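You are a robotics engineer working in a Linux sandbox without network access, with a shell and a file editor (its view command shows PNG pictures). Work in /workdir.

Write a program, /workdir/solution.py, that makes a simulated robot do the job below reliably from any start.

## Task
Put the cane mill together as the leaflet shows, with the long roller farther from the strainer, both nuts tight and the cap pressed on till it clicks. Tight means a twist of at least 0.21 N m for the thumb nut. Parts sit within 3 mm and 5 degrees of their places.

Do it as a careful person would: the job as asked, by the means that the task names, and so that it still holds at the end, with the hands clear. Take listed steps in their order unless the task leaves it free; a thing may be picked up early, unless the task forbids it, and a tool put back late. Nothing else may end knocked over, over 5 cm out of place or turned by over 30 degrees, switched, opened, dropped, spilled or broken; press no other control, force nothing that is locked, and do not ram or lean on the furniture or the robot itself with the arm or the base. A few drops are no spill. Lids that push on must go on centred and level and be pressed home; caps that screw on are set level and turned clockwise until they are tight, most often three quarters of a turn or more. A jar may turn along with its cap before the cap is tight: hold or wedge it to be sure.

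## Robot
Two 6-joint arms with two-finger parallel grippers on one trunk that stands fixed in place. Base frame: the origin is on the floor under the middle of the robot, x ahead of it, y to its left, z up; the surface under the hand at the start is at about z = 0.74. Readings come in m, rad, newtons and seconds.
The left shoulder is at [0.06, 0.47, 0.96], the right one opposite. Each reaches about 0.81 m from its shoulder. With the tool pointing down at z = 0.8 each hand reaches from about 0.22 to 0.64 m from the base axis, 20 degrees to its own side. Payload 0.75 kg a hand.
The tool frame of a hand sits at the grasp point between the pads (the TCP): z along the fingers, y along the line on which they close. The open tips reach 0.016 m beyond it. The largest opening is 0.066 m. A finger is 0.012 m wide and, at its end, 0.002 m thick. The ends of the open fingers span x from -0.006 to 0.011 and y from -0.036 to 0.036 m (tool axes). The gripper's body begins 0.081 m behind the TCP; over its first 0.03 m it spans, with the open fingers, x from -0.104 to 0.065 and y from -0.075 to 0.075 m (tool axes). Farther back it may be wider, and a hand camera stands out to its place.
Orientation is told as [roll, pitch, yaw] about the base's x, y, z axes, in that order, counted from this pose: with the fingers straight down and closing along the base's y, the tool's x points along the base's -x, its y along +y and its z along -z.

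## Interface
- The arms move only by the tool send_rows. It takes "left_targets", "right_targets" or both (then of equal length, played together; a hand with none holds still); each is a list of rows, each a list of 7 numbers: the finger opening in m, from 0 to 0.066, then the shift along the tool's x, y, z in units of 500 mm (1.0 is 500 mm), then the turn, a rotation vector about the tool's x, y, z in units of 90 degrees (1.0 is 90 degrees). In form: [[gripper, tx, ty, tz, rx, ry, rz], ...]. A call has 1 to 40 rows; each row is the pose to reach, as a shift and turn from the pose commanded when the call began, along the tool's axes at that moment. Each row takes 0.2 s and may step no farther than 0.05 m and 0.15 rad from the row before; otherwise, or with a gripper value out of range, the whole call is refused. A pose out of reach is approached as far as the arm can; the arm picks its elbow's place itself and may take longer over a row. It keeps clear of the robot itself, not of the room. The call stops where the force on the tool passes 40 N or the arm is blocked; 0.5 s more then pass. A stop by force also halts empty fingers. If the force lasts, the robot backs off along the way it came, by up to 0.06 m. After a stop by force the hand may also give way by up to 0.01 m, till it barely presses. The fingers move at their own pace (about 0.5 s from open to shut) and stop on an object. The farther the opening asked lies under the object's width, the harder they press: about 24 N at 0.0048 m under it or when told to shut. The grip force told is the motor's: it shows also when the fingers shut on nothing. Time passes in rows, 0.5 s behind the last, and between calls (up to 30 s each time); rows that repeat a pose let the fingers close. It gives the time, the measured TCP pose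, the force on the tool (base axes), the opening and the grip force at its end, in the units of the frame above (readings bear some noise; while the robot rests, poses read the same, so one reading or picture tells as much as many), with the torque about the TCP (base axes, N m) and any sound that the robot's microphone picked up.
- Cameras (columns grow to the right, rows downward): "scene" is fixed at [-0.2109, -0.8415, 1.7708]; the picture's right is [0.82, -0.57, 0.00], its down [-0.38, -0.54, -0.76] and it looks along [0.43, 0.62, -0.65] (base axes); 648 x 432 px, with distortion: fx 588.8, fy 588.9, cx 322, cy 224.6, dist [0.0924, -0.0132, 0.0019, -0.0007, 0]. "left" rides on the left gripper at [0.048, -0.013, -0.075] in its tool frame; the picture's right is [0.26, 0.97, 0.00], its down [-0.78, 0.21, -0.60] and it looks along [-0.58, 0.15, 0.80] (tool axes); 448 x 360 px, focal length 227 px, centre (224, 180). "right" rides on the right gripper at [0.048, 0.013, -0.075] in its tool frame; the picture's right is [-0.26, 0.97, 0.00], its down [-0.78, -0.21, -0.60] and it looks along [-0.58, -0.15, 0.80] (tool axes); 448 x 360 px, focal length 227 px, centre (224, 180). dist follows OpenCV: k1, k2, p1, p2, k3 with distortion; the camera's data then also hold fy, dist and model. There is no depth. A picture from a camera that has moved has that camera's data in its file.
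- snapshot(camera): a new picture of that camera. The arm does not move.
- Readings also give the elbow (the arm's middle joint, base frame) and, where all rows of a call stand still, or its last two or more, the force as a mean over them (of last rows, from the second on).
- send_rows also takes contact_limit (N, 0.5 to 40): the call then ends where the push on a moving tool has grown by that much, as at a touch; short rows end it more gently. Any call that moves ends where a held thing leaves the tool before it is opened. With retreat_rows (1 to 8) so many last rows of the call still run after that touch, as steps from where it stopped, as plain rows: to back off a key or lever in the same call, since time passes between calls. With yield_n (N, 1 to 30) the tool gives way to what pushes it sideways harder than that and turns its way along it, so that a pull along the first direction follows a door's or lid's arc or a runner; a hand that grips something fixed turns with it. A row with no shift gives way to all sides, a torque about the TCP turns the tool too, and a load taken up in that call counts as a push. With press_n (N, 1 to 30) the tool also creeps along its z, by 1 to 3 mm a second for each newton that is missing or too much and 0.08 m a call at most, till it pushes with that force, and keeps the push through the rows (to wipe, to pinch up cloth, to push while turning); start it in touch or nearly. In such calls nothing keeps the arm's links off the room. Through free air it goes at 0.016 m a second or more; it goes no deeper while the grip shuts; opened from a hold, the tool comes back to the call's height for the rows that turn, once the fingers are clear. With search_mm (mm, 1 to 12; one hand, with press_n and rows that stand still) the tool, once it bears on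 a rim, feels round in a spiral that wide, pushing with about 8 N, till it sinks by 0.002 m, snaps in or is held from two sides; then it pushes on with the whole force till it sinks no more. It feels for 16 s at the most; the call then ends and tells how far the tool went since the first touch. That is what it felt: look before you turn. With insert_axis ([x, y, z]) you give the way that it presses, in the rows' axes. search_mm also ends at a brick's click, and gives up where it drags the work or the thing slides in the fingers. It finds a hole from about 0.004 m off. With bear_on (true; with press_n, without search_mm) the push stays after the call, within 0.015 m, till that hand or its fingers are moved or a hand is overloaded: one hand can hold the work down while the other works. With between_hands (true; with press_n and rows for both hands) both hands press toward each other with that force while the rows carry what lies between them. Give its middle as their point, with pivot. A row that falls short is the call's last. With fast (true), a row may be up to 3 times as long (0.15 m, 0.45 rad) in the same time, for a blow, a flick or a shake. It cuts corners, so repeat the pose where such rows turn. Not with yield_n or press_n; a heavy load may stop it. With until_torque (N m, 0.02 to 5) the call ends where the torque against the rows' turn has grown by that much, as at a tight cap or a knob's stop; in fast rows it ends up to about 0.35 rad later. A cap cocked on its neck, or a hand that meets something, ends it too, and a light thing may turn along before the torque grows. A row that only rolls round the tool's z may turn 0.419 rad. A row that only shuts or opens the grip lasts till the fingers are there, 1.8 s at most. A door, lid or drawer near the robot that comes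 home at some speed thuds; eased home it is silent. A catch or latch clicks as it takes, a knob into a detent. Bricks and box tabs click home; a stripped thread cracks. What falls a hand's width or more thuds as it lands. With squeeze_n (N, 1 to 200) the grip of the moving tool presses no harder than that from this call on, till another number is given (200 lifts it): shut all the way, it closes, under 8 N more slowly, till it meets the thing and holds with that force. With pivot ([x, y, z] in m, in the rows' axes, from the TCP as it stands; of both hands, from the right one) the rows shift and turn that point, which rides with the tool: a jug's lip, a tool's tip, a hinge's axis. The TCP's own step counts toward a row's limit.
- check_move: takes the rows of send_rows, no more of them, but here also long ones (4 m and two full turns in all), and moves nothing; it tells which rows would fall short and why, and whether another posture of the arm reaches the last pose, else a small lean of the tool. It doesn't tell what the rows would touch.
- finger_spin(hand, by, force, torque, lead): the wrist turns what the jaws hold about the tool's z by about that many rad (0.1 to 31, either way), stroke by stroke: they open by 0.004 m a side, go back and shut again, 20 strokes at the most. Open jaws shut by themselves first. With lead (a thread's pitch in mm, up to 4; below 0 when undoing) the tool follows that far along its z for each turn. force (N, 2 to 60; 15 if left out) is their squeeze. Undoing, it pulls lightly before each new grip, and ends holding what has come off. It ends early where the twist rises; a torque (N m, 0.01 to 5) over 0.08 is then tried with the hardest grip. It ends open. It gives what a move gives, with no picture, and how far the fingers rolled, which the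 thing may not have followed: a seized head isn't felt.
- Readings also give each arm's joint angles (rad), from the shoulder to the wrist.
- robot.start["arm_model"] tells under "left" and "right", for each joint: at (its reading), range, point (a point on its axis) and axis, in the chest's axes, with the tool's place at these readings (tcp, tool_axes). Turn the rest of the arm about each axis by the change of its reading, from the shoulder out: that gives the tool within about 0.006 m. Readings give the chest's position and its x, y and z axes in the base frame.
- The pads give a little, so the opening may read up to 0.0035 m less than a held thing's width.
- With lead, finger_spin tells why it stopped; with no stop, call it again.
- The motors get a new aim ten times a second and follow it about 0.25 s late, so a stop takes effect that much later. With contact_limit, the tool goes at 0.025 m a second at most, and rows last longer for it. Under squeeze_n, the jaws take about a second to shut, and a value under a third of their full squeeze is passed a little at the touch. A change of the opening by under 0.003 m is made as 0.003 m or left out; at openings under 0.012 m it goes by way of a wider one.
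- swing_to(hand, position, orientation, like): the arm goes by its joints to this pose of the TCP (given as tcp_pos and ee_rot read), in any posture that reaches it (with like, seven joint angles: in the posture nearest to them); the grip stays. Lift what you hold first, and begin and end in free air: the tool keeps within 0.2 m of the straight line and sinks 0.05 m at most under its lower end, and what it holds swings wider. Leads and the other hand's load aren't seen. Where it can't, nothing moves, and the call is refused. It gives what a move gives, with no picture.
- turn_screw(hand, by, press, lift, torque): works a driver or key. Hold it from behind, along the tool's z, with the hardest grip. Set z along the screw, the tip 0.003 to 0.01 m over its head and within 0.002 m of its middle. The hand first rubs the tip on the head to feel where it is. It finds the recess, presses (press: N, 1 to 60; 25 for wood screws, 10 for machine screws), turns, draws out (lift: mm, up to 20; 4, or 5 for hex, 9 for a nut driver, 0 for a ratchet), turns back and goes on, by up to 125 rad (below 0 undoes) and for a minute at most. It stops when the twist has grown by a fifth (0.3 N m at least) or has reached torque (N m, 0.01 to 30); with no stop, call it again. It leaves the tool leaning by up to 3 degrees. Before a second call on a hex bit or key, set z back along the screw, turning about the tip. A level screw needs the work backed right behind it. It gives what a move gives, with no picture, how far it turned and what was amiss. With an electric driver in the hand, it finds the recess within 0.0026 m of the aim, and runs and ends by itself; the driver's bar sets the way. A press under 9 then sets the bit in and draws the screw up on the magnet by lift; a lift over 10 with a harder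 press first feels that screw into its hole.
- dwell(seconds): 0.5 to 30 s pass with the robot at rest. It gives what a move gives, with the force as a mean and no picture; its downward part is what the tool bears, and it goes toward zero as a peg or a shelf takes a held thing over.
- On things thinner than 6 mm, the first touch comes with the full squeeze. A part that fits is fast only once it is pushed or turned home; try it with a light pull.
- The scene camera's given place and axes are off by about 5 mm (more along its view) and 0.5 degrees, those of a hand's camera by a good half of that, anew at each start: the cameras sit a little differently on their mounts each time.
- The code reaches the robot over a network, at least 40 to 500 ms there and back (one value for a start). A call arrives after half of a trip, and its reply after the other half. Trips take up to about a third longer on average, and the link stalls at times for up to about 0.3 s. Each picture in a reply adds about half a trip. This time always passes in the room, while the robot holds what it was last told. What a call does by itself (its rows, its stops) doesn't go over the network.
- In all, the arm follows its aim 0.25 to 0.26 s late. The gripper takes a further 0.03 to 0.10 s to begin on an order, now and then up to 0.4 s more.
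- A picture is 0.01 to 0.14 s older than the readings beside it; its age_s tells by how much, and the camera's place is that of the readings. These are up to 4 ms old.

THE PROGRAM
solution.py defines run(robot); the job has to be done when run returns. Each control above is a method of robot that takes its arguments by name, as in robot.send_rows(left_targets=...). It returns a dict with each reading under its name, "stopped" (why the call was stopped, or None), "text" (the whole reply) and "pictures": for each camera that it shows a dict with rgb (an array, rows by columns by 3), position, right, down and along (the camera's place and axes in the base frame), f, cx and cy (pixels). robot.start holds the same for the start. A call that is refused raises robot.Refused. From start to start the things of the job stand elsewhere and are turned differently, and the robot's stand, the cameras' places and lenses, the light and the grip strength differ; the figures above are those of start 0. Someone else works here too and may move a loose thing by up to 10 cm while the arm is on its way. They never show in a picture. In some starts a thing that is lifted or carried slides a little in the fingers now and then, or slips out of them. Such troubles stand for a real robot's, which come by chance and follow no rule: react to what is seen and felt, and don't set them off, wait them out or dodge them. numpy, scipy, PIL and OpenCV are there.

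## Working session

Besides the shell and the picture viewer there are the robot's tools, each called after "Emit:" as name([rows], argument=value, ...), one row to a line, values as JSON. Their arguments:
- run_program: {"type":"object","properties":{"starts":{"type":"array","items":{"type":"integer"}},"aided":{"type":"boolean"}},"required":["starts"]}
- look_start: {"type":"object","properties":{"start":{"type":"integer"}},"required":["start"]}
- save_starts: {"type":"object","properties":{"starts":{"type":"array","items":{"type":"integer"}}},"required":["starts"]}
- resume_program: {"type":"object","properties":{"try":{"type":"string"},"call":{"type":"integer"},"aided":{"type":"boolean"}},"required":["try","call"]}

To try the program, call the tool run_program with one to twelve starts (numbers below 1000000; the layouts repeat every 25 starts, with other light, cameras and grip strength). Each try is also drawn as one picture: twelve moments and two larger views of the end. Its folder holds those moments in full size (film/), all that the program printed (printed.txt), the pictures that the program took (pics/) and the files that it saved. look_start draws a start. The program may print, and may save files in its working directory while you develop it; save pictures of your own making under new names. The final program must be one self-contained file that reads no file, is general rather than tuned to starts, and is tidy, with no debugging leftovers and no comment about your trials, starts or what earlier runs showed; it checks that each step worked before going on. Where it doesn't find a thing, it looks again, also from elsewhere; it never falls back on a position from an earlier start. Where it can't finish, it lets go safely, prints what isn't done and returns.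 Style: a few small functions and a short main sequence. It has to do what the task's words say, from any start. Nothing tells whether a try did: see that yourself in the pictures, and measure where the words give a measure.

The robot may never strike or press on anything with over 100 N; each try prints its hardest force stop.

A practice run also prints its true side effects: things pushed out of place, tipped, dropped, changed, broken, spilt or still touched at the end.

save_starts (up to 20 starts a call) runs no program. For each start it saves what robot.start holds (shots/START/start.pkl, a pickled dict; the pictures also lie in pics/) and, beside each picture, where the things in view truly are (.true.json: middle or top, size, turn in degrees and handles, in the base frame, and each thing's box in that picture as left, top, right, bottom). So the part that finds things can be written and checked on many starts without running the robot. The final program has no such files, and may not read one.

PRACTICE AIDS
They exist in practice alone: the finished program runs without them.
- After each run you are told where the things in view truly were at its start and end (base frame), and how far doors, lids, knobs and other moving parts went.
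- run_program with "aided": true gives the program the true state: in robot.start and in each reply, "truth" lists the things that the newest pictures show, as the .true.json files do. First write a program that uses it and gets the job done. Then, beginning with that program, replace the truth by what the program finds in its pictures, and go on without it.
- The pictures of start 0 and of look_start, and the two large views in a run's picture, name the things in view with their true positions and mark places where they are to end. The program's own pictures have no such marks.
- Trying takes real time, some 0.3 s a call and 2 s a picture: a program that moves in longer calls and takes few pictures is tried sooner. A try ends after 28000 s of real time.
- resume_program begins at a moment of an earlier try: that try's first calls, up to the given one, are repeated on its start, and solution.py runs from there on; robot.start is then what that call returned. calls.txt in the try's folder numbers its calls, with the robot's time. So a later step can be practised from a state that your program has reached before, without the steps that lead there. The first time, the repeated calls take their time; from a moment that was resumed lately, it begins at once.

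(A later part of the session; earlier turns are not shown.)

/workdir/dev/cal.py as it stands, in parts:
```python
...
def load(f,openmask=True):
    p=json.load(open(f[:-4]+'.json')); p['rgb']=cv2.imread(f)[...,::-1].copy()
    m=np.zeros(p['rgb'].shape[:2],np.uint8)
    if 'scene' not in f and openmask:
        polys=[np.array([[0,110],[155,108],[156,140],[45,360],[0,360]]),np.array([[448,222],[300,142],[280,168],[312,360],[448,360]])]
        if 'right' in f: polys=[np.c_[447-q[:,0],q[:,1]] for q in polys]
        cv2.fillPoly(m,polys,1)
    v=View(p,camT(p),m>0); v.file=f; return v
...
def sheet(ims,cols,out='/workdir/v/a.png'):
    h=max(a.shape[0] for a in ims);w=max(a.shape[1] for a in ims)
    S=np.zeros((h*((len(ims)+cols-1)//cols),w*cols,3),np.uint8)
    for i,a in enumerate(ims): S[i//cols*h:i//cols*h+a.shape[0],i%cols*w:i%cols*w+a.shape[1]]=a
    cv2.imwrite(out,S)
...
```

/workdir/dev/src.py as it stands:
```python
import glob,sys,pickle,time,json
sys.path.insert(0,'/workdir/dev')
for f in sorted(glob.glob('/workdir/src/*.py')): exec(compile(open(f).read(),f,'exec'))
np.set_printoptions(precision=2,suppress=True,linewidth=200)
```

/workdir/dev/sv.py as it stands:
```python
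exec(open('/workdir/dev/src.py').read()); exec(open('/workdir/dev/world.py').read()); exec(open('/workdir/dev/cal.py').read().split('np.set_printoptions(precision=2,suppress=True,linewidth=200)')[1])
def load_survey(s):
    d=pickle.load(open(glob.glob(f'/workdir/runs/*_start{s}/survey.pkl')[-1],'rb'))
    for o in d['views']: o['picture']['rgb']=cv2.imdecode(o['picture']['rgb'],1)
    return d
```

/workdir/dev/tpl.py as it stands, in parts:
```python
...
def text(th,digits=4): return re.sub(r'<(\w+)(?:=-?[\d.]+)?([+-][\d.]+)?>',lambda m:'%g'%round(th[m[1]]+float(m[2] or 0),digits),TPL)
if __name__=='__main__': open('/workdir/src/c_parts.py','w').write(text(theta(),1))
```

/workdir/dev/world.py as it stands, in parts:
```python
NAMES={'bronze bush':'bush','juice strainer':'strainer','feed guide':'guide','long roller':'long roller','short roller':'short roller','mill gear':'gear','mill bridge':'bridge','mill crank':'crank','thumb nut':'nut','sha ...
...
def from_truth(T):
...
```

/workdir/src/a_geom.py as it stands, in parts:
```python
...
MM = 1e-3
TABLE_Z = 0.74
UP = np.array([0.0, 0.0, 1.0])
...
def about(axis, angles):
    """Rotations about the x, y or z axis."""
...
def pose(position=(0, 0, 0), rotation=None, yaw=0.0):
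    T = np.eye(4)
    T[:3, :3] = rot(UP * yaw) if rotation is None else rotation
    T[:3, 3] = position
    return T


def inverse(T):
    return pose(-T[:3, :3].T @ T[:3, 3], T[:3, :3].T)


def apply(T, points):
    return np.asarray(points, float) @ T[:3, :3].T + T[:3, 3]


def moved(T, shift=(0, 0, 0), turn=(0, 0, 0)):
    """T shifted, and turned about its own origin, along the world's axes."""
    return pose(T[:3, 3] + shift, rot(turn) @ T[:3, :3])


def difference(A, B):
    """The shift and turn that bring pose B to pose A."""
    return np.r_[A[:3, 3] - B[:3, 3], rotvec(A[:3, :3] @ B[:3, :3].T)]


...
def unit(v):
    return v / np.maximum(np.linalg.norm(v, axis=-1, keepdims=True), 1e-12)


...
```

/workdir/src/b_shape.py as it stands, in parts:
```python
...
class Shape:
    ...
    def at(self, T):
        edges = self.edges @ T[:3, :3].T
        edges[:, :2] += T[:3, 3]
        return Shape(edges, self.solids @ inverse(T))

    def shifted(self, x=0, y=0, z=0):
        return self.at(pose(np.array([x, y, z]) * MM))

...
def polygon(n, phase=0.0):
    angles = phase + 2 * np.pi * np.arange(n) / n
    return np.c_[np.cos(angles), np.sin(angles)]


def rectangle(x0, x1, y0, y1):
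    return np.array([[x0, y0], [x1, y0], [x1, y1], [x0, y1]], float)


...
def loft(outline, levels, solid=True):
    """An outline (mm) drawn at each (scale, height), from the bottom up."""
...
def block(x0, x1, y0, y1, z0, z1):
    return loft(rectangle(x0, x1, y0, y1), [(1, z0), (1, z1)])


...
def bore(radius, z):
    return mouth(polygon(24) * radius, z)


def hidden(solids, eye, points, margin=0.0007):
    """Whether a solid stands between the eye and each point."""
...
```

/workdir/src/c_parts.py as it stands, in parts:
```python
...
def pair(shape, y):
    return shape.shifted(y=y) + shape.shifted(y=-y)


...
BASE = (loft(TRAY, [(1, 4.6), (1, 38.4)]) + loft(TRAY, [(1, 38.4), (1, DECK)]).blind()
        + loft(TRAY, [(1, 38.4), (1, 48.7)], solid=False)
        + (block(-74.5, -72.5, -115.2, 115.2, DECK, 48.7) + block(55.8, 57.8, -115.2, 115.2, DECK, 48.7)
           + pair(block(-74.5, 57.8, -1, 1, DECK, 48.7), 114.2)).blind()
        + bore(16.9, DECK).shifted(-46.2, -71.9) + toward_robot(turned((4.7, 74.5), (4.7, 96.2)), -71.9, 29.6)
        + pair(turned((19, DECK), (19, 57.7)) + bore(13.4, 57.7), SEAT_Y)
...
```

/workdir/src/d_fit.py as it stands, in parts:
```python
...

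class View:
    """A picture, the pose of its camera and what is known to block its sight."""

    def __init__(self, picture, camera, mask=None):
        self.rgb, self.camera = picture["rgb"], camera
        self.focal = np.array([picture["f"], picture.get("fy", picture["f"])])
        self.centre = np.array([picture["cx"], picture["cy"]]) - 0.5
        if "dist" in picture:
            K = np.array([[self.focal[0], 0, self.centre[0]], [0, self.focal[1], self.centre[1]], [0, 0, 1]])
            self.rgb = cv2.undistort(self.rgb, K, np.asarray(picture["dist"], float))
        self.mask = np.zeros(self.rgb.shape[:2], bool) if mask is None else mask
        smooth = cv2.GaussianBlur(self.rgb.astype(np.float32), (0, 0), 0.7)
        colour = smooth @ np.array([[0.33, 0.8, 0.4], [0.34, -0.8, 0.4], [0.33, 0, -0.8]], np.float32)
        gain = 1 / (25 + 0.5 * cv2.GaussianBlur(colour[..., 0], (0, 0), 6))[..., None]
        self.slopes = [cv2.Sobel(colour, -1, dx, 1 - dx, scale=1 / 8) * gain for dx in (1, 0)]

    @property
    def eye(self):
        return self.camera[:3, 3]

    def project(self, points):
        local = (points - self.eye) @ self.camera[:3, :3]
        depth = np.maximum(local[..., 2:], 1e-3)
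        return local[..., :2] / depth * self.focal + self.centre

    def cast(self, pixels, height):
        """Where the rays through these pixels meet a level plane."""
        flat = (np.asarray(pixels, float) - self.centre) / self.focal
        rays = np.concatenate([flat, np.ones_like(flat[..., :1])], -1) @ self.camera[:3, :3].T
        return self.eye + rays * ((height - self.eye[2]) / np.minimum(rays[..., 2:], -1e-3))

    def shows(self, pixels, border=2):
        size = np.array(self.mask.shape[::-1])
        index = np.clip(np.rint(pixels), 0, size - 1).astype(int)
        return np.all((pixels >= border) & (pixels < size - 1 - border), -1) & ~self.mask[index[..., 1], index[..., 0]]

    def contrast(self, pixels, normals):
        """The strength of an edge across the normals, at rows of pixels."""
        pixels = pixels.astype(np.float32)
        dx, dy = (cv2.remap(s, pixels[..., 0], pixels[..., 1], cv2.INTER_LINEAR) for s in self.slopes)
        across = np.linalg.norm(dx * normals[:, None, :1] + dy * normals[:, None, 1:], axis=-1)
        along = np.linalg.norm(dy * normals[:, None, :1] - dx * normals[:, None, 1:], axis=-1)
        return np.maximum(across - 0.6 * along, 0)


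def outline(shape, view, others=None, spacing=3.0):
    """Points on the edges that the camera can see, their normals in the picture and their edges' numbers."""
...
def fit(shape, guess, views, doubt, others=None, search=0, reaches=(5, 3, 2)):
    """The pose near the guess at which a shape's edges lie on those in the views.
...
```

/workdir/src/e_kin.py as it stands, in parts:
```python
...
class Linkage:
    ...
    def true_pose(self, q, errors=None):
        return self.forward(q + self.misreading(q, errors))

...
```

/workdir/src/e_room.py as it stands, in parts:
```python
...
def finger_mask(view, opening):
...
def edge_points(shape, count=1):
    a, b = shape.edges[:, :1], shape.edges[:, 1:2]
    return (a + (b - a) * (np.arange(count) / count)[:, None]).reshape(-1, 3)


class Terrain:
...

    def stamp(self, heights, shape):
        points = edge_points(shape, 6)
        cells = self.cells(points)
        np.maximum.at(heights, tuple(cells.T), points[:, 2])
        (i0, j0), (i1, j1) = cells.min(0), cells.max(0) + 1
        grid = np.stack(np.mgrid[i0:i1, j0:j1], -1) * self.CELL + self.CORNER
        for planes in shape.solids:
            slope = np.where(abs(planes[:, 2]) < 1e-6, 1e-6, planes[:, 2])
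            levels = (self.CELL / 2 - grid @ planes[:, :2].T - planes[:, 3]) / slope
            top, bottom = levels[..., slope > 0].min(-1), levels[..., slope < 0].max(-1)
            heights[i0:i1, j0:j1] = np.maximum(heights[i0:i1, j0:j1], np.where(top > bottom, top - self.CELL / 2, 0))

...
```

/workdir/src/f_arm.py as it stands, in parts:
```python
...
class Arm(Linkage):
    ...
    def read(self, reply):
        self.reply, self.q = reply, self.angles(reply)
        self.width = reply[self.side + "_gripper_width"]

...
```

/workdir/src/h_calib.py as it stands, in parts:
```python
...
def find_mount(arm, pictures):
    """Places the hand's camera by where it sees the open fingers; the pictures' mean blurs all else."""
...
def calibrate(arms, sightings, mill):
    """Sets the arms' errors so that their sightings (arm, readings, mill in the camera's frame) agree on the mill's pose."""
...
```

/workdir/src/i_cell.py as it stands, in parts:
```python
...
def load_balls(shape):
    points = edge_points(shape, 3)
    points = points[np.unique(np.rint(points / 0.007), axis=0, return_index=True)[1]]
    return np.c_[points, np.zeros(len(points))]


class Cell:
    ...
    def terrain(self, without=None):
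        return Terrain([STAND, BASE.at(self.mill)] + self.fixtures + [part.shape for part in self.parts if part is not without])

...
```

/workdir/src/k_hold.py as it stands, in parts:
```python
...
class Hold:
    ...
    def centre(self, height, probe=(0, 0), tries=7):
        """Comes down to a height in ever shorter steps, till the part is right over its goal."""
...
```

View /workdir/v/a.png

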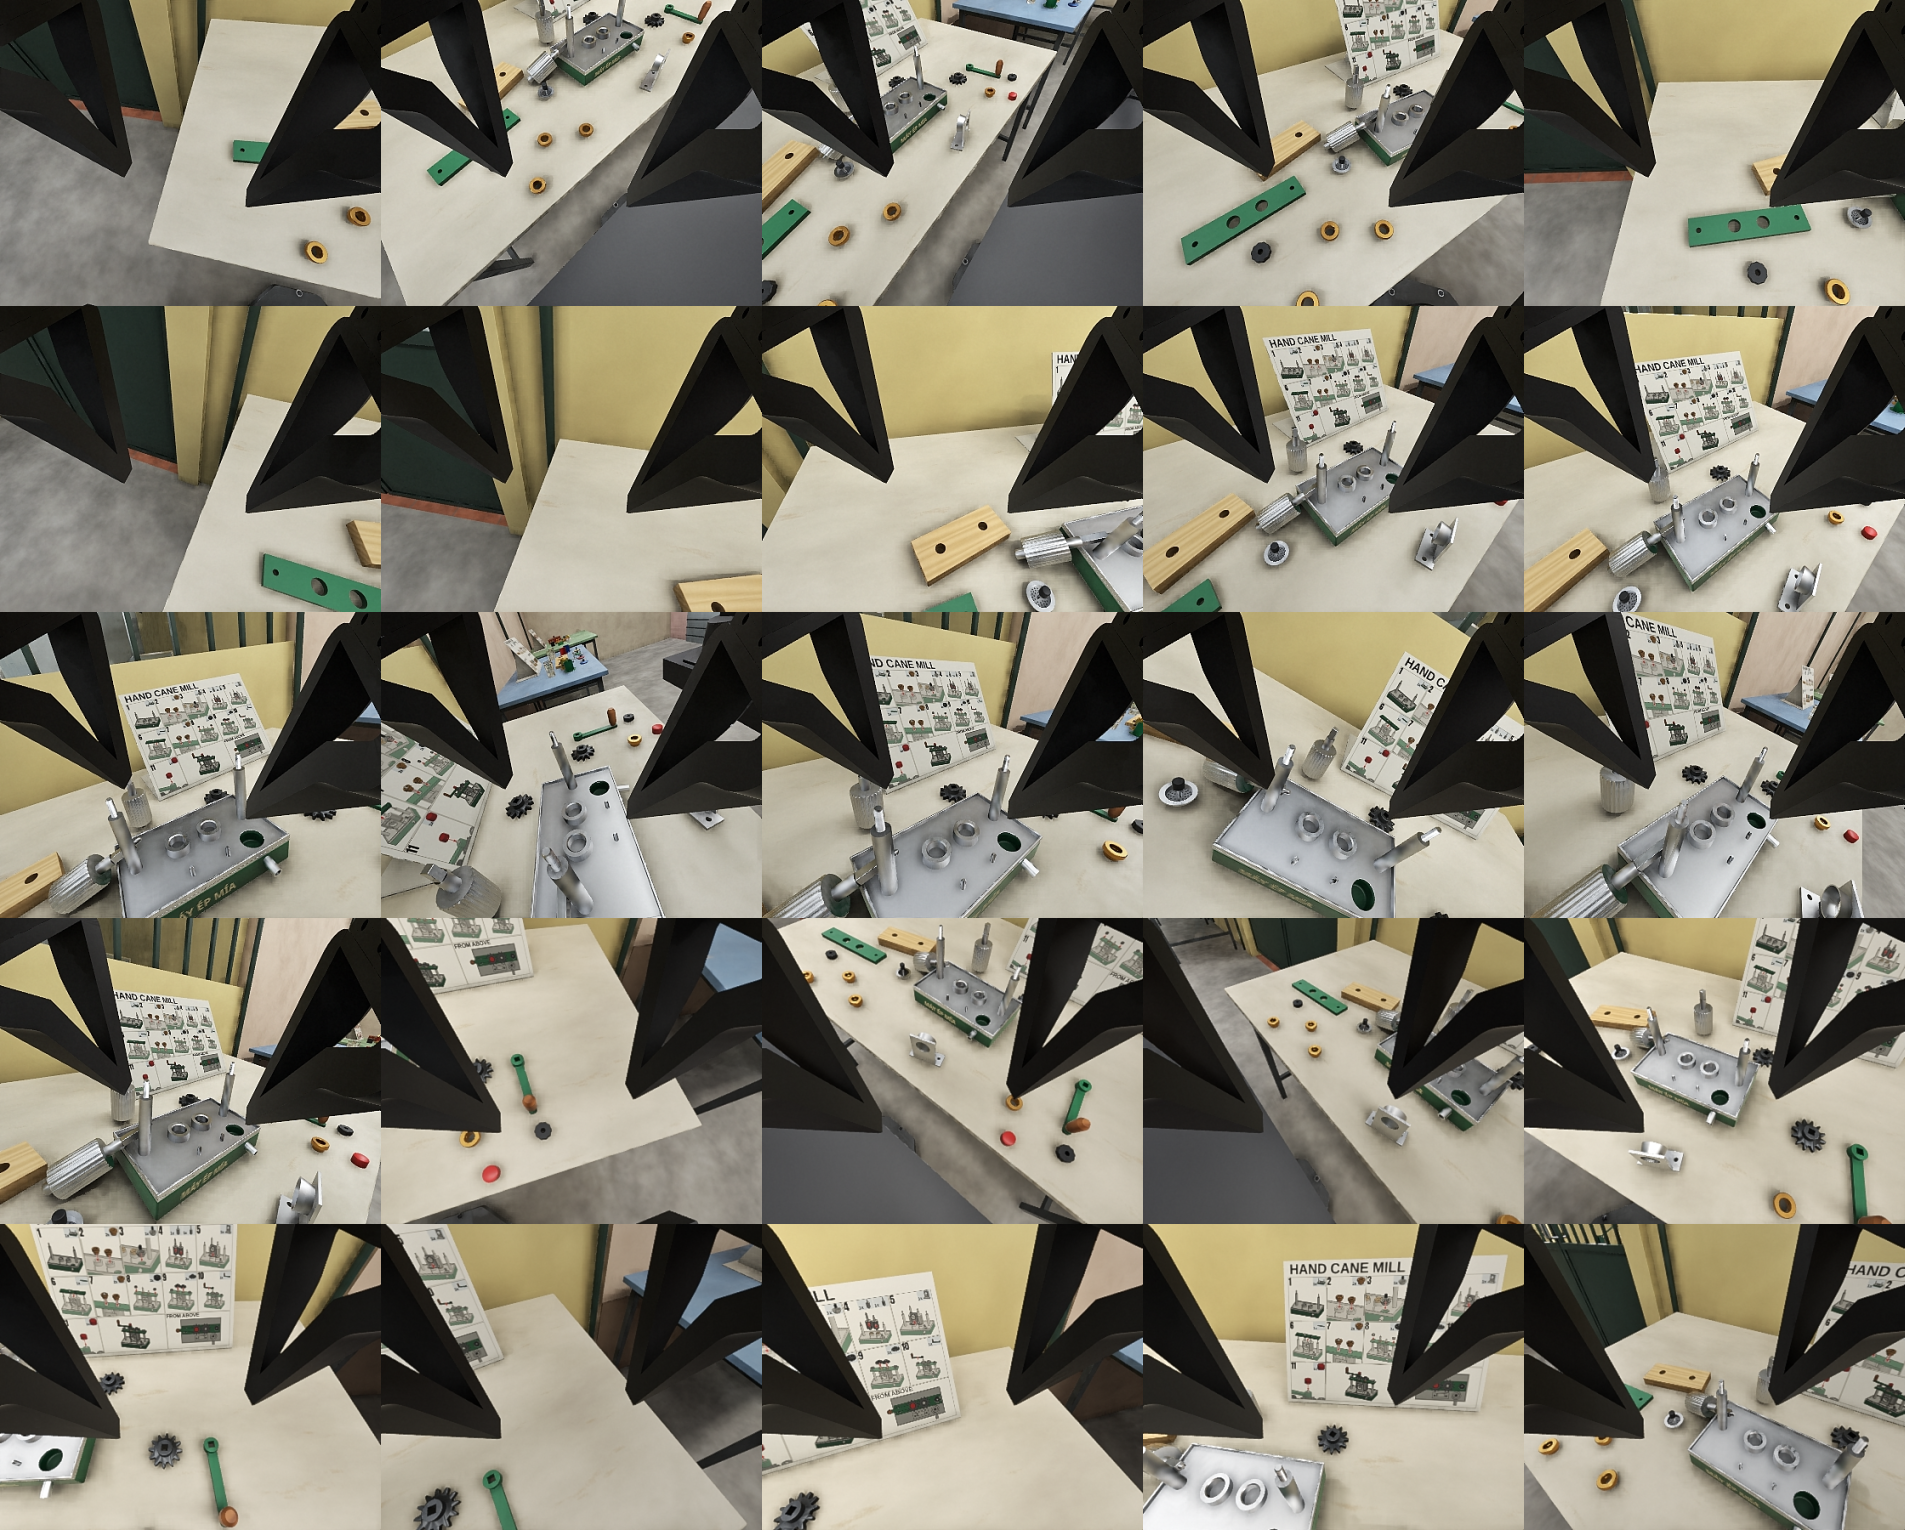

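```bash
cd /workdir && cat >> dev/sv.py <<'E'
class FakeArm(Linkage): pass
def mkview(arm,o):
    v=View(o['picture'],arm.mount); v.mask=finger_mask(v,o['width']); v.picture,v.q,v.arm=o['picture'],o['q'],arm; v.camera=arm.true_pose(v.q)@arm.mount; v.what=o['what']; v.file='x'; return v
def calibrated(s):
    d=load_survey(s); arms=[FakeArm(d['start'],h) for h in('left','right')]; views=[]
    for a in arms:
        mine=[o for o in d['views'] if o['side']==a.side]; find_mount(a,[o['picture'] for o in mine]); views+=[mkview(a,o) for o in mine]
    mill,parts,others=from_truth(d['truth'])
    try: e,mill=pickle.load(open(f'/tmp/cal{s}.pkl','rb')); arms[0].errors,arms[1].errors=e
    except FileNotFoundError:
      for rd in range(3):
        S=[]
        for v in views:
            if v.what!='mill': continue
            v.camera=v.arm.true_pose(v.q)@v.arm.mount
            if rd==0: T,f,c=max([fit(BASE,moved(mill,turn=v.camera[:3,2]*a),[v],[.015]*3+[.04]*3,search=28,reaches=(8,6,4,2)) for a in(-.06,0,.06)],key=lambda t:t[1])
            else: T,f,c=fit(BASE,mill,[v],[.005]*3+[.015]*3)
            S.append((v.arm,v.q,inverse(v.camera)@T))
        mill=calibrate(arms,S,mill)
      pickle.dump(([a.errors for a in arms],mill),open(f'/tmp/cal{s}.pkl','wb'))
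    for v in views: v.camera=v.arm.true_pose(v.q)@v.arm.mount
    return d,arms,views,mill,parts,others
STARTS=[0,1,2,3,4,5,11,12,18,19,21,24]
E
cat > dev/t2.py <<'E'
exec(open('/workdir/dev/sv.py').read())
import collections
D=collections.defaultdict(list)
PTS={'bush':('bronze',[(12,0,19),(0,12,19),(-12,0,19),(0,-12,19),(0,0,10)]),'cap':('red',[(0,0,12),(4,4,12)]),'nut':('black',[(7,0,12),(0,7,12),(0,0,12)]),'gear':('black',[(15,0,8),(0,15,8),(0,0,15)]),
 'bridge':('green',[(0,60,8),(0,-60,8),(0,0,8)]),'crank':('green',[(40,0,5),(70,0,5)]),'long roller':('steel',[(0,0,40),(0,0,60),(10,0,50)]),'short roller':('steel',[(0,0,40),(0,0,60),(10,0,50)]),'guide':('steel2',[(15,0,20),(15,10,20),(0,15,3)]),'strainer':('steel2',[(14,0,12),(-14,0,12)])}
for s in STARTS:
    t=time.time(); d,arms,views,mill,parts,others=calibrated(s)
    tm=from_truth(d['truth'])[0]; print(s,len(parts),difference(mill,tm)*1e3,np.round(time.time()-t,1),[ (t['name'],t['centre'],t['size'],t['yaw'],t['tilt']) for t in d['truth'] if t['name'] not in NAMES and 'base' not in t['name']])
    for v in views:
        im=cv2.blur(v.rgb.astype(np.float32),(2,2))+4
        g=np.stack(np.mgrid[.3:.68:.01,-.45:.45:.01],-1).reshape(-1,2); g=np.c_[g,np.full(len(g),TABLE_Z)]
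        u=v.project(g); ok=v.shows(u)&((g-v.eye)@v.camera[:3,2]>.05)
        if ok.sum()<100: continue
        px=im[tuple(np.rint(u[ok]).astype(int).T[::-1])]; b=px.sum(1); w=np.median(px[b>np.percentile(b,50)],0); D['white'].append(w)
        def add(c,P):
            u=v.project(P); ok=v.shows(u)&(np.linalg.norm(P-v.eye,axis=1)<.55)&((P-v.eye)@v.camera[:3,2]>.05)&~hidden(BASE.at(mill).solids,v.eye,P+[0,0,.002])
            D[c]+=list(np.log(im[tuple(np.rint(u[ok]).astype(int).T[::-1])]/w))
        for k,T,t in parts:
            if t['tilt']<3:
                add(PTS[k][0],apply(T,np.array(PTS[k][1])*MM))
                add('shadow',T[:3,3]+np.c_[polygon(3),[0]*3]*({'bush':.022,'cap':.019,'nut':.021,'gear':.036}.get(k,0)))if k in('bush','cap','nut','gear') else 0
                if k=='crank': add('handle',apply(T,[[.107,0,.035]]))
        add('deck',apply(mill,np.array([(30,60,44),(30,-60,44),(-30,60,44),(-30,0,44),(35,0,44)])*MM))
        add('table',g[::60]); add('wood',apply(mill,np.array([(60,275,22),(75,275,22),(45,275,22)])*MM))
print(np.mean(D['white'],0),np.std(D['white'],0),np.min(D['white'],0))
im=np.full((900,1800,3),255,np.uint8); cols=dict(table=(0,200,200),shadow=(0,120,120),bronze=(0,128,255),red=(0,0,255),black=(0,0,0),green=(0,180,0),steel=(255,0,0),steel2=(255,150,0),deck=(255,0,255),handle=(0,60,140),wood=(150,200,255))
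for c,col in cols.items():
    X=np.array(D[c]); L=X.mean(1); a=X[:,0]-X[:,1]; b=(X[:,0]+X[:,1])/2-X[:,2]
    print(c,len(X),[np.percentile(z,[5,25,50,75,95]).round(2).tolist() for z in(L,a,b)])
    for l,aa,bb in list(zip(L,a,b))[::max(1,len(L)//800)]:
        cv2.circle(im,(int(400+aa*300),int(650-bb*400)),2,col,-1); cv2.circle(im,(int(1650+l*280),int(650-bb*400)),2,col,-1)
cv2.imwrite('/workdir/v/a.png',im); pickle.dump(dict(D),open('/tmp/colours.pkl','wb'))
E
python dev/t2.py
```

```text
0 15 [ 2.97 -2.18  0.    0.    0.    0.04] 2.8 [('roller holder', [0.53, 0.275, 0.752], [0.17, 0.072, 0.024], -90.0, 0), ('leaflet', [0.794, -0.191, 0.873], [0.42, 0.193, 0.265], -91.0, 0)]
1 15 [  0.8   -4.64   0.     0.     0.   -16.61] 2.6 [('roller holder', [0.58, 0.275, 0.752], [0.17, 0.072, 0.024], -90.0, 0)]
2 15 [1.47 8.61 0.   0.   0.   8.33] 2.6 [('roller holder', [0.58, 0.275, 0.752], [0.17, 0.072, 0.024], -90.0, 0)]
3 15 [-4.59  4.39  0.    0.    0.    1.17] 2.4 [('roller holder', [0.58, 0.225, 0.752], [0.17, 0.072, 0.024], -90.0, 0), ('leaflet', [0.794, -0.254, 0.873], [0.42, 0.193, 0.265], -92.0, 0)]
4 15 [ 1.79 -1.29  0.    0.    0.   -3.43] 2.5 [('roller holder', [0.53, 0.275, 0.752], [0.17, 0.072, 0.024], -90.0, 0)]
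5 15 [-0.46 -0.95  0.    0.    0.   -5.77] 2.4 [('roller holder', [0.6, 0.127, 0.752], [0.17, 0.072, 0.024], -106.0, 0), ('leaflet', [0.725, -0.343, 0.873], [0.42, 0.193, 0.265], -93.0, 0)]
11 15 [-5.21 -1.25  0.    0.    0.   -5.84] 2.4 [('roller holder', [0.608, 0.194, 0.752], [0.17, 0.072, 0.024], -74.0, 0), ('leaflet', [0.838, -0.299, 0.873], [0.42, 0.193, 0.265], -87.0, 0)]
12 15 [  4.83   1.21   0.     0.     0.   -11.78] 2.4 [('roller holder', [0.488, 0.279, 0.752], [0.17, 0.072, 0.024], -92.0, 0), ('leaflet', [0.692, -0.229, 0.873], [0.42, 0.193, 0.265], -96.0, 0)]
18 15 [ 0.24  1.25  0.    0.    0.   -6.69] 2.4 [('roller holder', [0.579, 0.205, 0.752], [0.17, 0.072, 0.024], -83.0, 0), ('leaflet', [0.765, -0.339, 0.873], [0.42, 0.193, 0.265], -100.0, 0)]
19 15 [-1.16 -4.56  0.    0.    0.   -2.99] 2.4 [('roller holder', [0.63, 0.275, 0.752], [0.17, 0.072, 0.024], -90.0, 0), ('leaflet', [0.877, -0.215, 0.873], [0.42, 0.193, 0.265], -80.0, 0)]
21 15 [ -3.86  -0.06   0.     0.     0.   -10.62] 2.4 [('roller holder', [0.627, 0.176, 0.752], [0.17, 0.072, 0.024], -106.0, 0), ('leaflet', [0.824, -0.183, 0.873], [0.42, 0.193, 0.265], -95.0, 0)]
24 15 [-0.37  1.63  0.    0.    0.    7.59] 2.4 [('roller holder', [0.544, 0.277, 0.752], [0.17, 0.072, 0.024], -87.0, 0), ('leaflet', [0.861, -0.254, 0.873], [0.42, 0.193, 0.265], -91.0, 0)]
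[198.58 189.52 171.08] [20.97 19.16 17.53] [140.88 137.75 124.5 ]
table 5611 [[-0.89, -0.21, -0.06, -0.0, 0.06], [-0.05, -0.0, 0.0, 0.01, 0.1], [-0.06, -0.0, 0.01, 0.04, 0.29]]
shadow 2364 [[-1.2, -0.32, -0.16, -0.08, 0.01], [-0.02, 0.0, 0.01, 0.02, 0.28], [-0.03, 0.01, 0.03, 0.05, 0.58]]
bronze 1781 [[-1.63, -0.93, -0.56, -0.27, -0.0], [0.02, 0.13, 0.22, 0.29, 0.39], [0.06, 0.38, 0.56, 0.69, 1.03]]
red 161 [[-1.13, -0.92, -0.78, -0.52, -0.2], [0.38, 0.77, 1.03, 1.19, 1.34], [0.14, 0.33, 0.47, 0.56, 0.68]]
black 1091 [[-2.74, -1.63, -1.35, -1.07, -0.64], [-0.1, -0.06, -0.05, -0.03, 0.01], [-0.19, -0.15, -0.12, -0.08, 0.0]]
green 414 [[-1.08, -0.9, -0.83, -0.74, -0.46], [-0.85, -0.79, -0.7, -0.59, -0.04], [-0.18, -0.14, -0.12, -0.09, 0.01]]
steel 394 [[-0.96, -0.66, -0.51, -0.41, 0.01], [-0.07, -0.04, -0.01, 0.02, 0.04], [-0.17, -0.08, -0.0, 0.05, 0.1]]
steel2 605 [[-1.26, -0.8, -0.52, -0.35, 0.11], [-0.08, -0.04, -0.03, 0.0, 0.02], [-0.18, -0.12, -0.07, 0.02, 0.07]]
deck 1166 [[-0.6, -0.43, -0.26, -0.08, 0.09], [-0.08, -0.06, -0.05, -0.03, -0.01], [-0.2, -0.15, -0.12, -0.09, -0.06]]
handle 101 [[-1.63, -1.34, -1.18, -0.97, -0.65], [0.34, 0.43, 0.46, 0.48, 0.52], [0.39, 0.62, 0.68, 0.73, 0.79]]
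wood 288 [[-0.97, -0.25, -0.17, -0.12, -0.05], [0.0, 0.04, 0.11, 0.13, 0.22], [0.02, 0.09, 0.32, 0.35, 0.48]]
```

View /workdir/v/a.png

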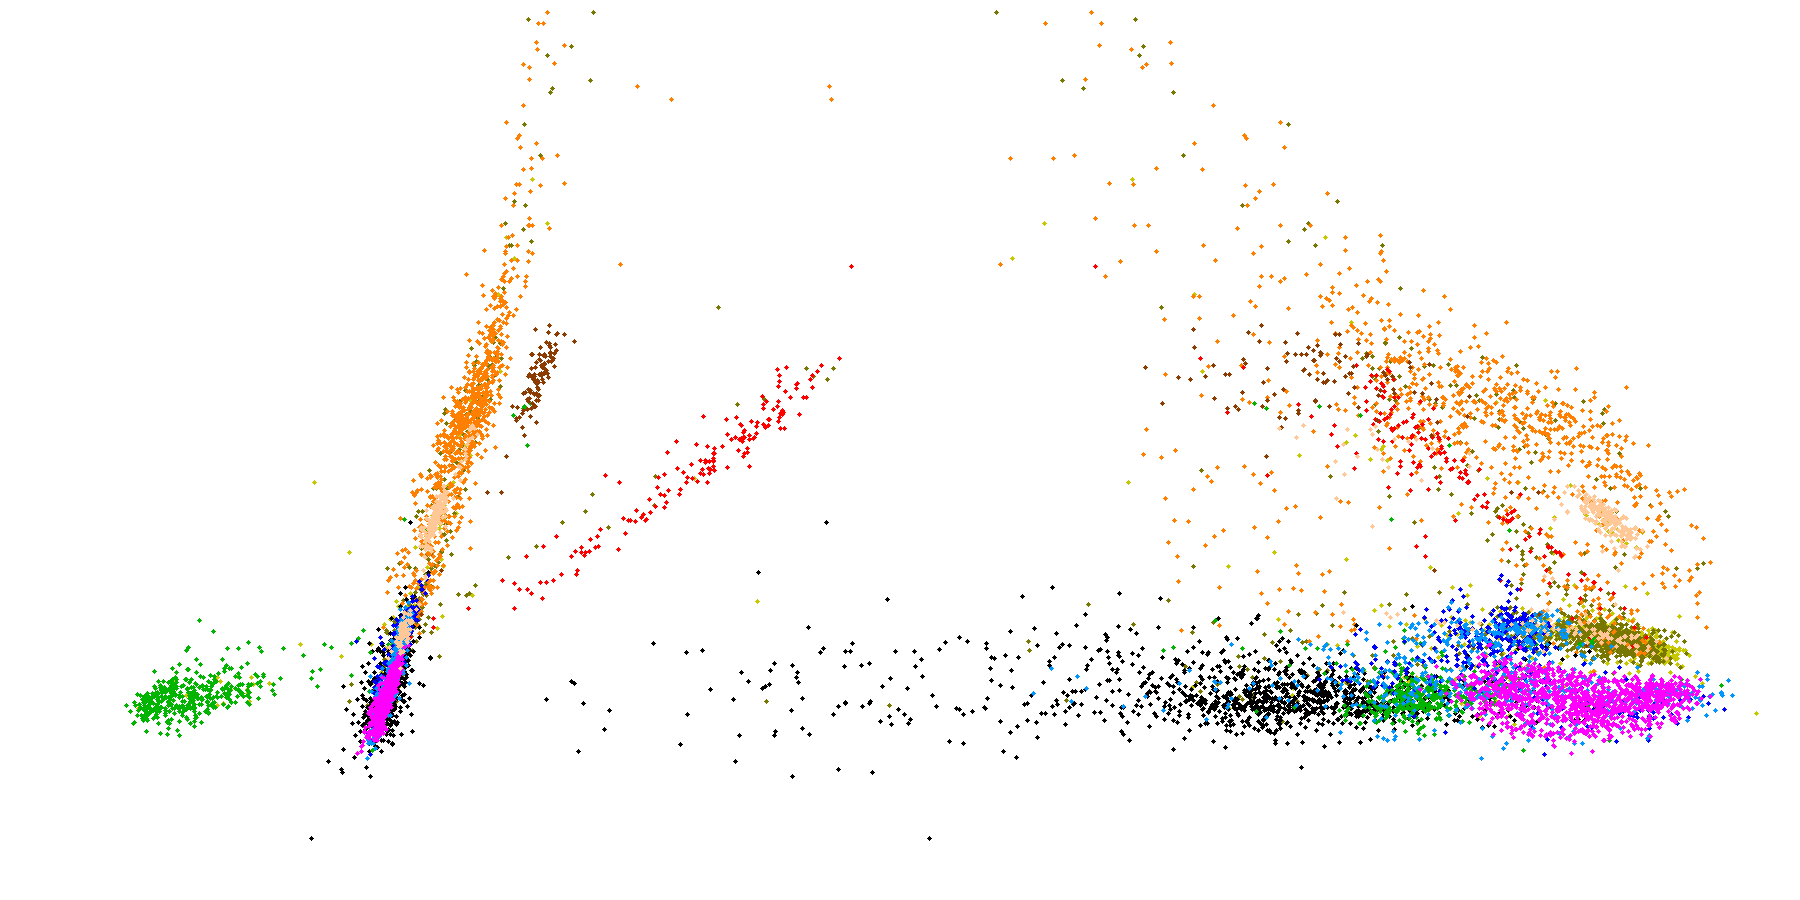

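```bash
cd /workdir && python - <<'E'
import re
def sub(f,a,b):
    t=open(f).read(); assert a in t,(f,a); open(f,'w').write(t.replace(a,b))
sub('src/d_fit.py','''        gain = 1 / (25 + 0.5 * cv2.GaussianBlur(colour[..., 0], (0, 0), 6))[..., None]
        self.slopes = [cv2.Sobel(colour, -1, dx, 1 - dx, scale=1 / 8) * gain for dx in (1, 0)]
''','''        gain = 1 / (25 + 0.5 * cv2.GaussianBlur(colour[..., 0], (0, 0), 6))[..., None] / SLOPE_UNIT
        self.slopes = [(cv2.Sobel(colour, -1, dx, 1 - dx, scale=1 / 8) * gain).astype(np.int16) for dx in (1, 0)]
''')
sub('src/d_fit.py','''dx, dy = (cv2.remap(s, pixels[..., 0], pixels[..., 1], cv2.INTER_LINEAR) for s in self.slopes)''','''dx, dy = (cv2.remap(s, pixels[..., 0], pixels[..., 1], cv2.INTER_LINEAR) * SLOPE_UNIT for s in self.slopes)''')
sub('src/d_fit.py','class View:','SLOPE_UNIT = np.float32(2e-4)\n\n\nclass View:')
sub('src/d_fit.py','''        if "dist" in picture:
            K = np.array([[self.focal[0], 0, self.centre[0]], [0, self.focal[1], self.centre[1]], [0, 0, 1]])
            self.rgb = cv2.undistort(self.rgb, K, np.asarray(picture["dist"], float))
''','''        self.lens = np.array([[self.focal[0], 0, self.centre[0]], [0, self.focal[1], self.centre[1]], [0, 0, 1]])
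        if "dist" in picture:
            self.rgb = cv2.undistort(self.rgb, self.lens, np.asarray(picture["dist"], float))
''')
t=open('src/d_fit.py').read(); i=t.index('    def cast('); j=t.index('    def shows('); open('src/d_fit.py','w').write(t[:i]+t[j:])
sub('src/c_parts.py','''STAND = ''','''HOLDER = block(-36, 36, -85, 85, 0, 24) + pair(bore(8.5, 24), 42)
LEAFLET_FOOT = loft(rectangle(-60, 0, -210, 210), [(1, 0), (1, 1)]).shifted(60)
STAND = ''')
E
cat > src/j_find.py <<'E'


# ---------------------------------------------------------------- finding things in many pictures at once

# Lightness, red over green and yellow over blue, as logarithms against the table's: their means and spreads.
COLOURS = {"table": [(-0.08, 0.005, 0.02), (0.15, 0.02, 0.035)], "steel": [(-0.45, -0.035, -0.08), (0.35, 0.035, 0.07)],
           "black": [(-1.5, -0.05, -0.12), (0.45, 0.04, 0.06)], "green": [(-0.9, -0.65, -0.11), (0.4, 0.2, 0.07)],
           "red": [(-0.75, 1.0, 0.45), (0.35, 0.3, 0.17)], "bronze": [(-0.6, 0.22, 0.55), (0.5, 0.12, 0.22)]}
PAINT = {"bridge": "green", "crank": "green", "gear": "black", "nut": "black", "bush": "bronze", "cap": "red"}
OVERHEAD = View({"rgb": np.zeros((480, 480, 3), np.uint8), "f": 1000, "cx": 240, "cy": 240}, pose(UP, np.diag([1, -1, -1])))


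def traits(view):
    """Each pixel's share in the colours and the way its edge would run if level, weighted by how steeply it looks down."""
    grid = np.stack(np.meshgrid(*map(np.arange, view.mask.shape[::-1])), -1).astype(np.float32)
    rays = np.dstack([(grid - view.centre) / view.focal, np.ones(view.mask.shape)]) @ view.camera[:3, :3].T
    weight = np.maximum(-unit(rays)[..., 2], 0) ** 4 * ~view.mask / (view.eye[2] - TABLE_Z) ** 2
    ground = view.eye + rays * (TABLE_Z - view.eye[2]) / np.minimum(rays[..., 2:], -1e-3)
    rgb = cv2.GaussianBlur(view.rgb.astype(np.float32), (0, 0), 0.6) + 4
    samples = rgb[(weight > 0) & (np.abs(ground[..., 0] - 0.48) < 0.2) & (np.abs(ground[..., 1]) < 0.5)]
    if len(samples) < 3000:
        return np.zeros((*np.array(view.mask.shape) // 2, len(COLOURS) + 3), np.float32)
    warm = samples[samples[:, 0] - samples[:, 2] >= np.percentile(samples[:, 0] - samples[:, 2], 30)]
    tints = np.log(rgb / np.median(warm, 0)) @ np.array([[1 / 3, 1, 0.5], [1 / 3, -1, 0.5], [1 / 3, 0, -1]], np.float32)
    shares = np.dstack([(1 + np.sum(((tints - mean) / spread) ** 2, -1) / 6) ** -4.5 / np.prod(spread) for mean, spread in COLOURS.values()])
    dx, dy = (slope * SLOPE_UNIT for slope in view.slopes)
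    right, down, along = view.camera[0, :3] + 1j * view.camera[1, :3]
    flat = (grid - view.centre) / view.focal
    doubled = np.sum((dx * (right - flat[..., :1] * along) + dy * (down - flat[..., 1:] * along)) ** 2, -1)
    strength = np.sqrt(np.sum(dx * dx + dy * dy, -1))
    doubled *= strength ** 2 / (strength ** 2 + 0.04 ** 2) / (np.abs(doubled) + 1e-12)
    layers = np.dstack([shares / shares.sum(-1, keepdims=True), doubled.real, doubled.imag, np.ones_like(weight)])
    return cv2.pyrDown((layers * weight[..., None]).astype(np.float32))


def inner_points(shape, count):
    """Points spread through a shape's solids."""
    corners = edge_points(shape)
    points = np.random.default_rng(0).uniform(corners.min(0), corners.max(0), (30 * count, 3))
    inside = np.any(np.all(np.c_[points, np.ones(len(points))] @ shape.solids.transpose(0, 2, 1) < -0.0005, 2), 0)
    return points[inside][:count]


def attitudes(shape, tilts, sides=1, period=2 * np.pi):
    """Rotations in families: a shape tilted (degrees) to so many sides, each with the yaws to try."""
    count = int(np.ceil(np.linalg.norm(np.ptp(edge_points(shape), axis=0)) / 2 * period / 0.01))
    return [(about(1, np.radians(tilt)) @ about(2, 2 * np.pi * side / sides), np.arange(count) * period / count)
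            for tilt in tilts for side in range(sides if tilt % 180 else 1)]


class Volume:
    """What the views agree on, at each point of the room over the table."""
    CELL, CORNER, SIZE = np.array([3, 3, 4]) * MM, np.array([0.13, -0.66, TABLE_Z]), (240, 440)

    def __init__(self, views, height):
        self.views, images = views, [traits(view) for view in views]
        self.layers = np.zeros((len(COLOURS) + 2, *self.SIZE, int(height / self.CELL[2]) + 1), np.int8)
        for level in range(self.layers.shape[-1]):
            total = 0
            for view, image in zip(views, images):
                plane = np.c_[[0, self.CELL[1], 0], [self.CELL[0], 0, 0], self.CORNER + level * self.CELL * UP - view.eye]
                matrix = np.diag([0.5, 0.5, 1]) @ view.lens @ view.camera[:3, :3].T @ plane
                total += cv2.warpPerspective(image, matrix, self.SIZE[::-1], flags=cv2.INTER_LINEAR | cv2.WARP_INVERSE_MAP)
            self.layers[..., level] = np.moveaxis(100 * total[..., :-1] / (total[..., -1:] + 0.3), -1, 0)
        bare = cv2.morphologyEx((self.layers[0, ..., 0] > 50).astype(np.uint8), cv2.MORPH_OPEN, np.ones((9, 9), np.uint8))
        self.table = cv2.fillConvexPoly(np.zeros_like(bare), cv2.convexHull(cv2.findNonZero(bare)), 1) > 0

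    def read(self, layer, places, offsets):
        """A layer's values (0 to 1) at each offset (columns) from each place (rows)."""
        shape = self.layers.shape[1:]
        index = 0
        for axis in range(3):
            cells = ((places[:, axis, None] - self.CORNER[axis]) / self.CELL[axis] + 0.5).astype(np.float32) + (offsets[:, axis] / self.CELL[axis]).astype(np.float32)
            index = index * shape[axis] + np.clip(cells.astype(np.int32), 0, shape[axis] - 1)
        return self.layers[layer].reshape(len(np.atleast_1d(layer)), -1)[:, index] * np.float32(0.01)

    def search(self, shape, colour, families, terrain, count):
        """The likeliest poses, best first, of a shape that rests on the terrain."""
        layer, body = list(COLOURS).index(colour), inner_points(shape, 40)
        middle, hull, found = body.mean(0), load_balls(shape)[:, :3], []
        places = np.c_[np.argwhere(self.table), np.zeros(self.table.sum())] * self.CELL + self.CORNER
        places[:, 2] = terrain.heights(places)
        places = places[self.read(layer, places, np.outer(np.arange(4, 40, 8) * MM, UP))[0].max(1) > 0.3]
        for tilted, yaws in families:
            edges, normals, _ = outline(shape.at(pose(-tilted @ middle, tilted)), OVERHEAD, spacing=4)
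            pick = slice(None, None, 1 + len(edges) // 70)
            edges, normals = edges[pick], normals[pick] @ [1, -1j]
            feet = (hull - middle) @ tilted.T
            feet = feet[np.argsort(feet[:, 2])][::1 + len(feet) // 120]
            for R in about(2, yaws):
                at = places.copy()
                at[:, 2] = np.max(terrain.heights(at[:, None] + feet @ R.T) - feet[:, 2], 1)
                paint = self.read(layer, at, (body - middle) @ (R @ tilted).T)[0].mean(1)
                at, paint = at[paint > 0.25], paint[paint > 0.25]
                doubled = (normals * (R[0, 0] + 1j * R[1, 0])) ** 2
                real, imaginary = self.read([-2, -1], at, edges @ R.T)
                scores = paint * (0.03 + (real @ doubled.real + imaginary @ doubled.imag) / len(edges))
                found += [(scores[i], at[i], R @ tilted) for i in peaks(at, scores, count)]
        scores, at = (np.array([row[i] for row in found]) for i in (0, 1))
        return [(scores[i], pose(at[i], found[i][2]) @ pose(-middle)) for i in peaks(at, scores, count)]


def peaks(places, scores, count, apart=0.02):
    scores, best = scores.copy(), []
    while len(best) < count and len(scores) and scores.max() > 0:
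        best.append(scores.argmax())
        scores[np.linalg.norm(places - places[best[-1]], axis=1) < apart] = 0
    return best
E
python - <<'E'
f='/workdir/src/e_room.py'; t=open(f).read()
t=t.replace('''    def stamp(''','''    def heights(self, points):
        cells = self.cells(points)
        return self.layers[cells[..., 0], cells[..., 1], 0]

    def stamp(''')
open(f,'w').write(t)
E
cat > dev/t3.py <<'E'
exec(open('/workdir/dev/sv.py').read())
s=int(sys.argv[1]); d,arms,views,mill,parts,others=calibrated(s)
t=time.time(); V=Volume(views,.16); print(time.time()-t)
pal=np.array([(200,220,230),(200,120,120),(0,0,0),(0,160,0),(0,0,255),(0,140,255)])
ims=[]
for l in (0,4,11):
    ims.append((np.moveaxis(V.layers[:6,:,:,l],0,-1)/100.@pal*(.6+.4*V.table[...,None])).astype(np.uint8)[::-1,::-1])
    z=V.layers[6,:,:,l]+1j*V.layers[7,:,:,l]; ims.append(cv2.cvtColor(np.dstack([np.angle(z)%(2*np.pi)/np.pi*90,np.full(z.shape,255),np.clip(abs(z)*5,0,255)]).astype(np.uint8),cv2.COLOR_HSV2BGR)[::-1,::-1])
sheet([cv2.resize(i,None,fx=2,fy=2) for i in ims],2)
E
python dev/t3.py 11
```

```text
3.438131332397461
```

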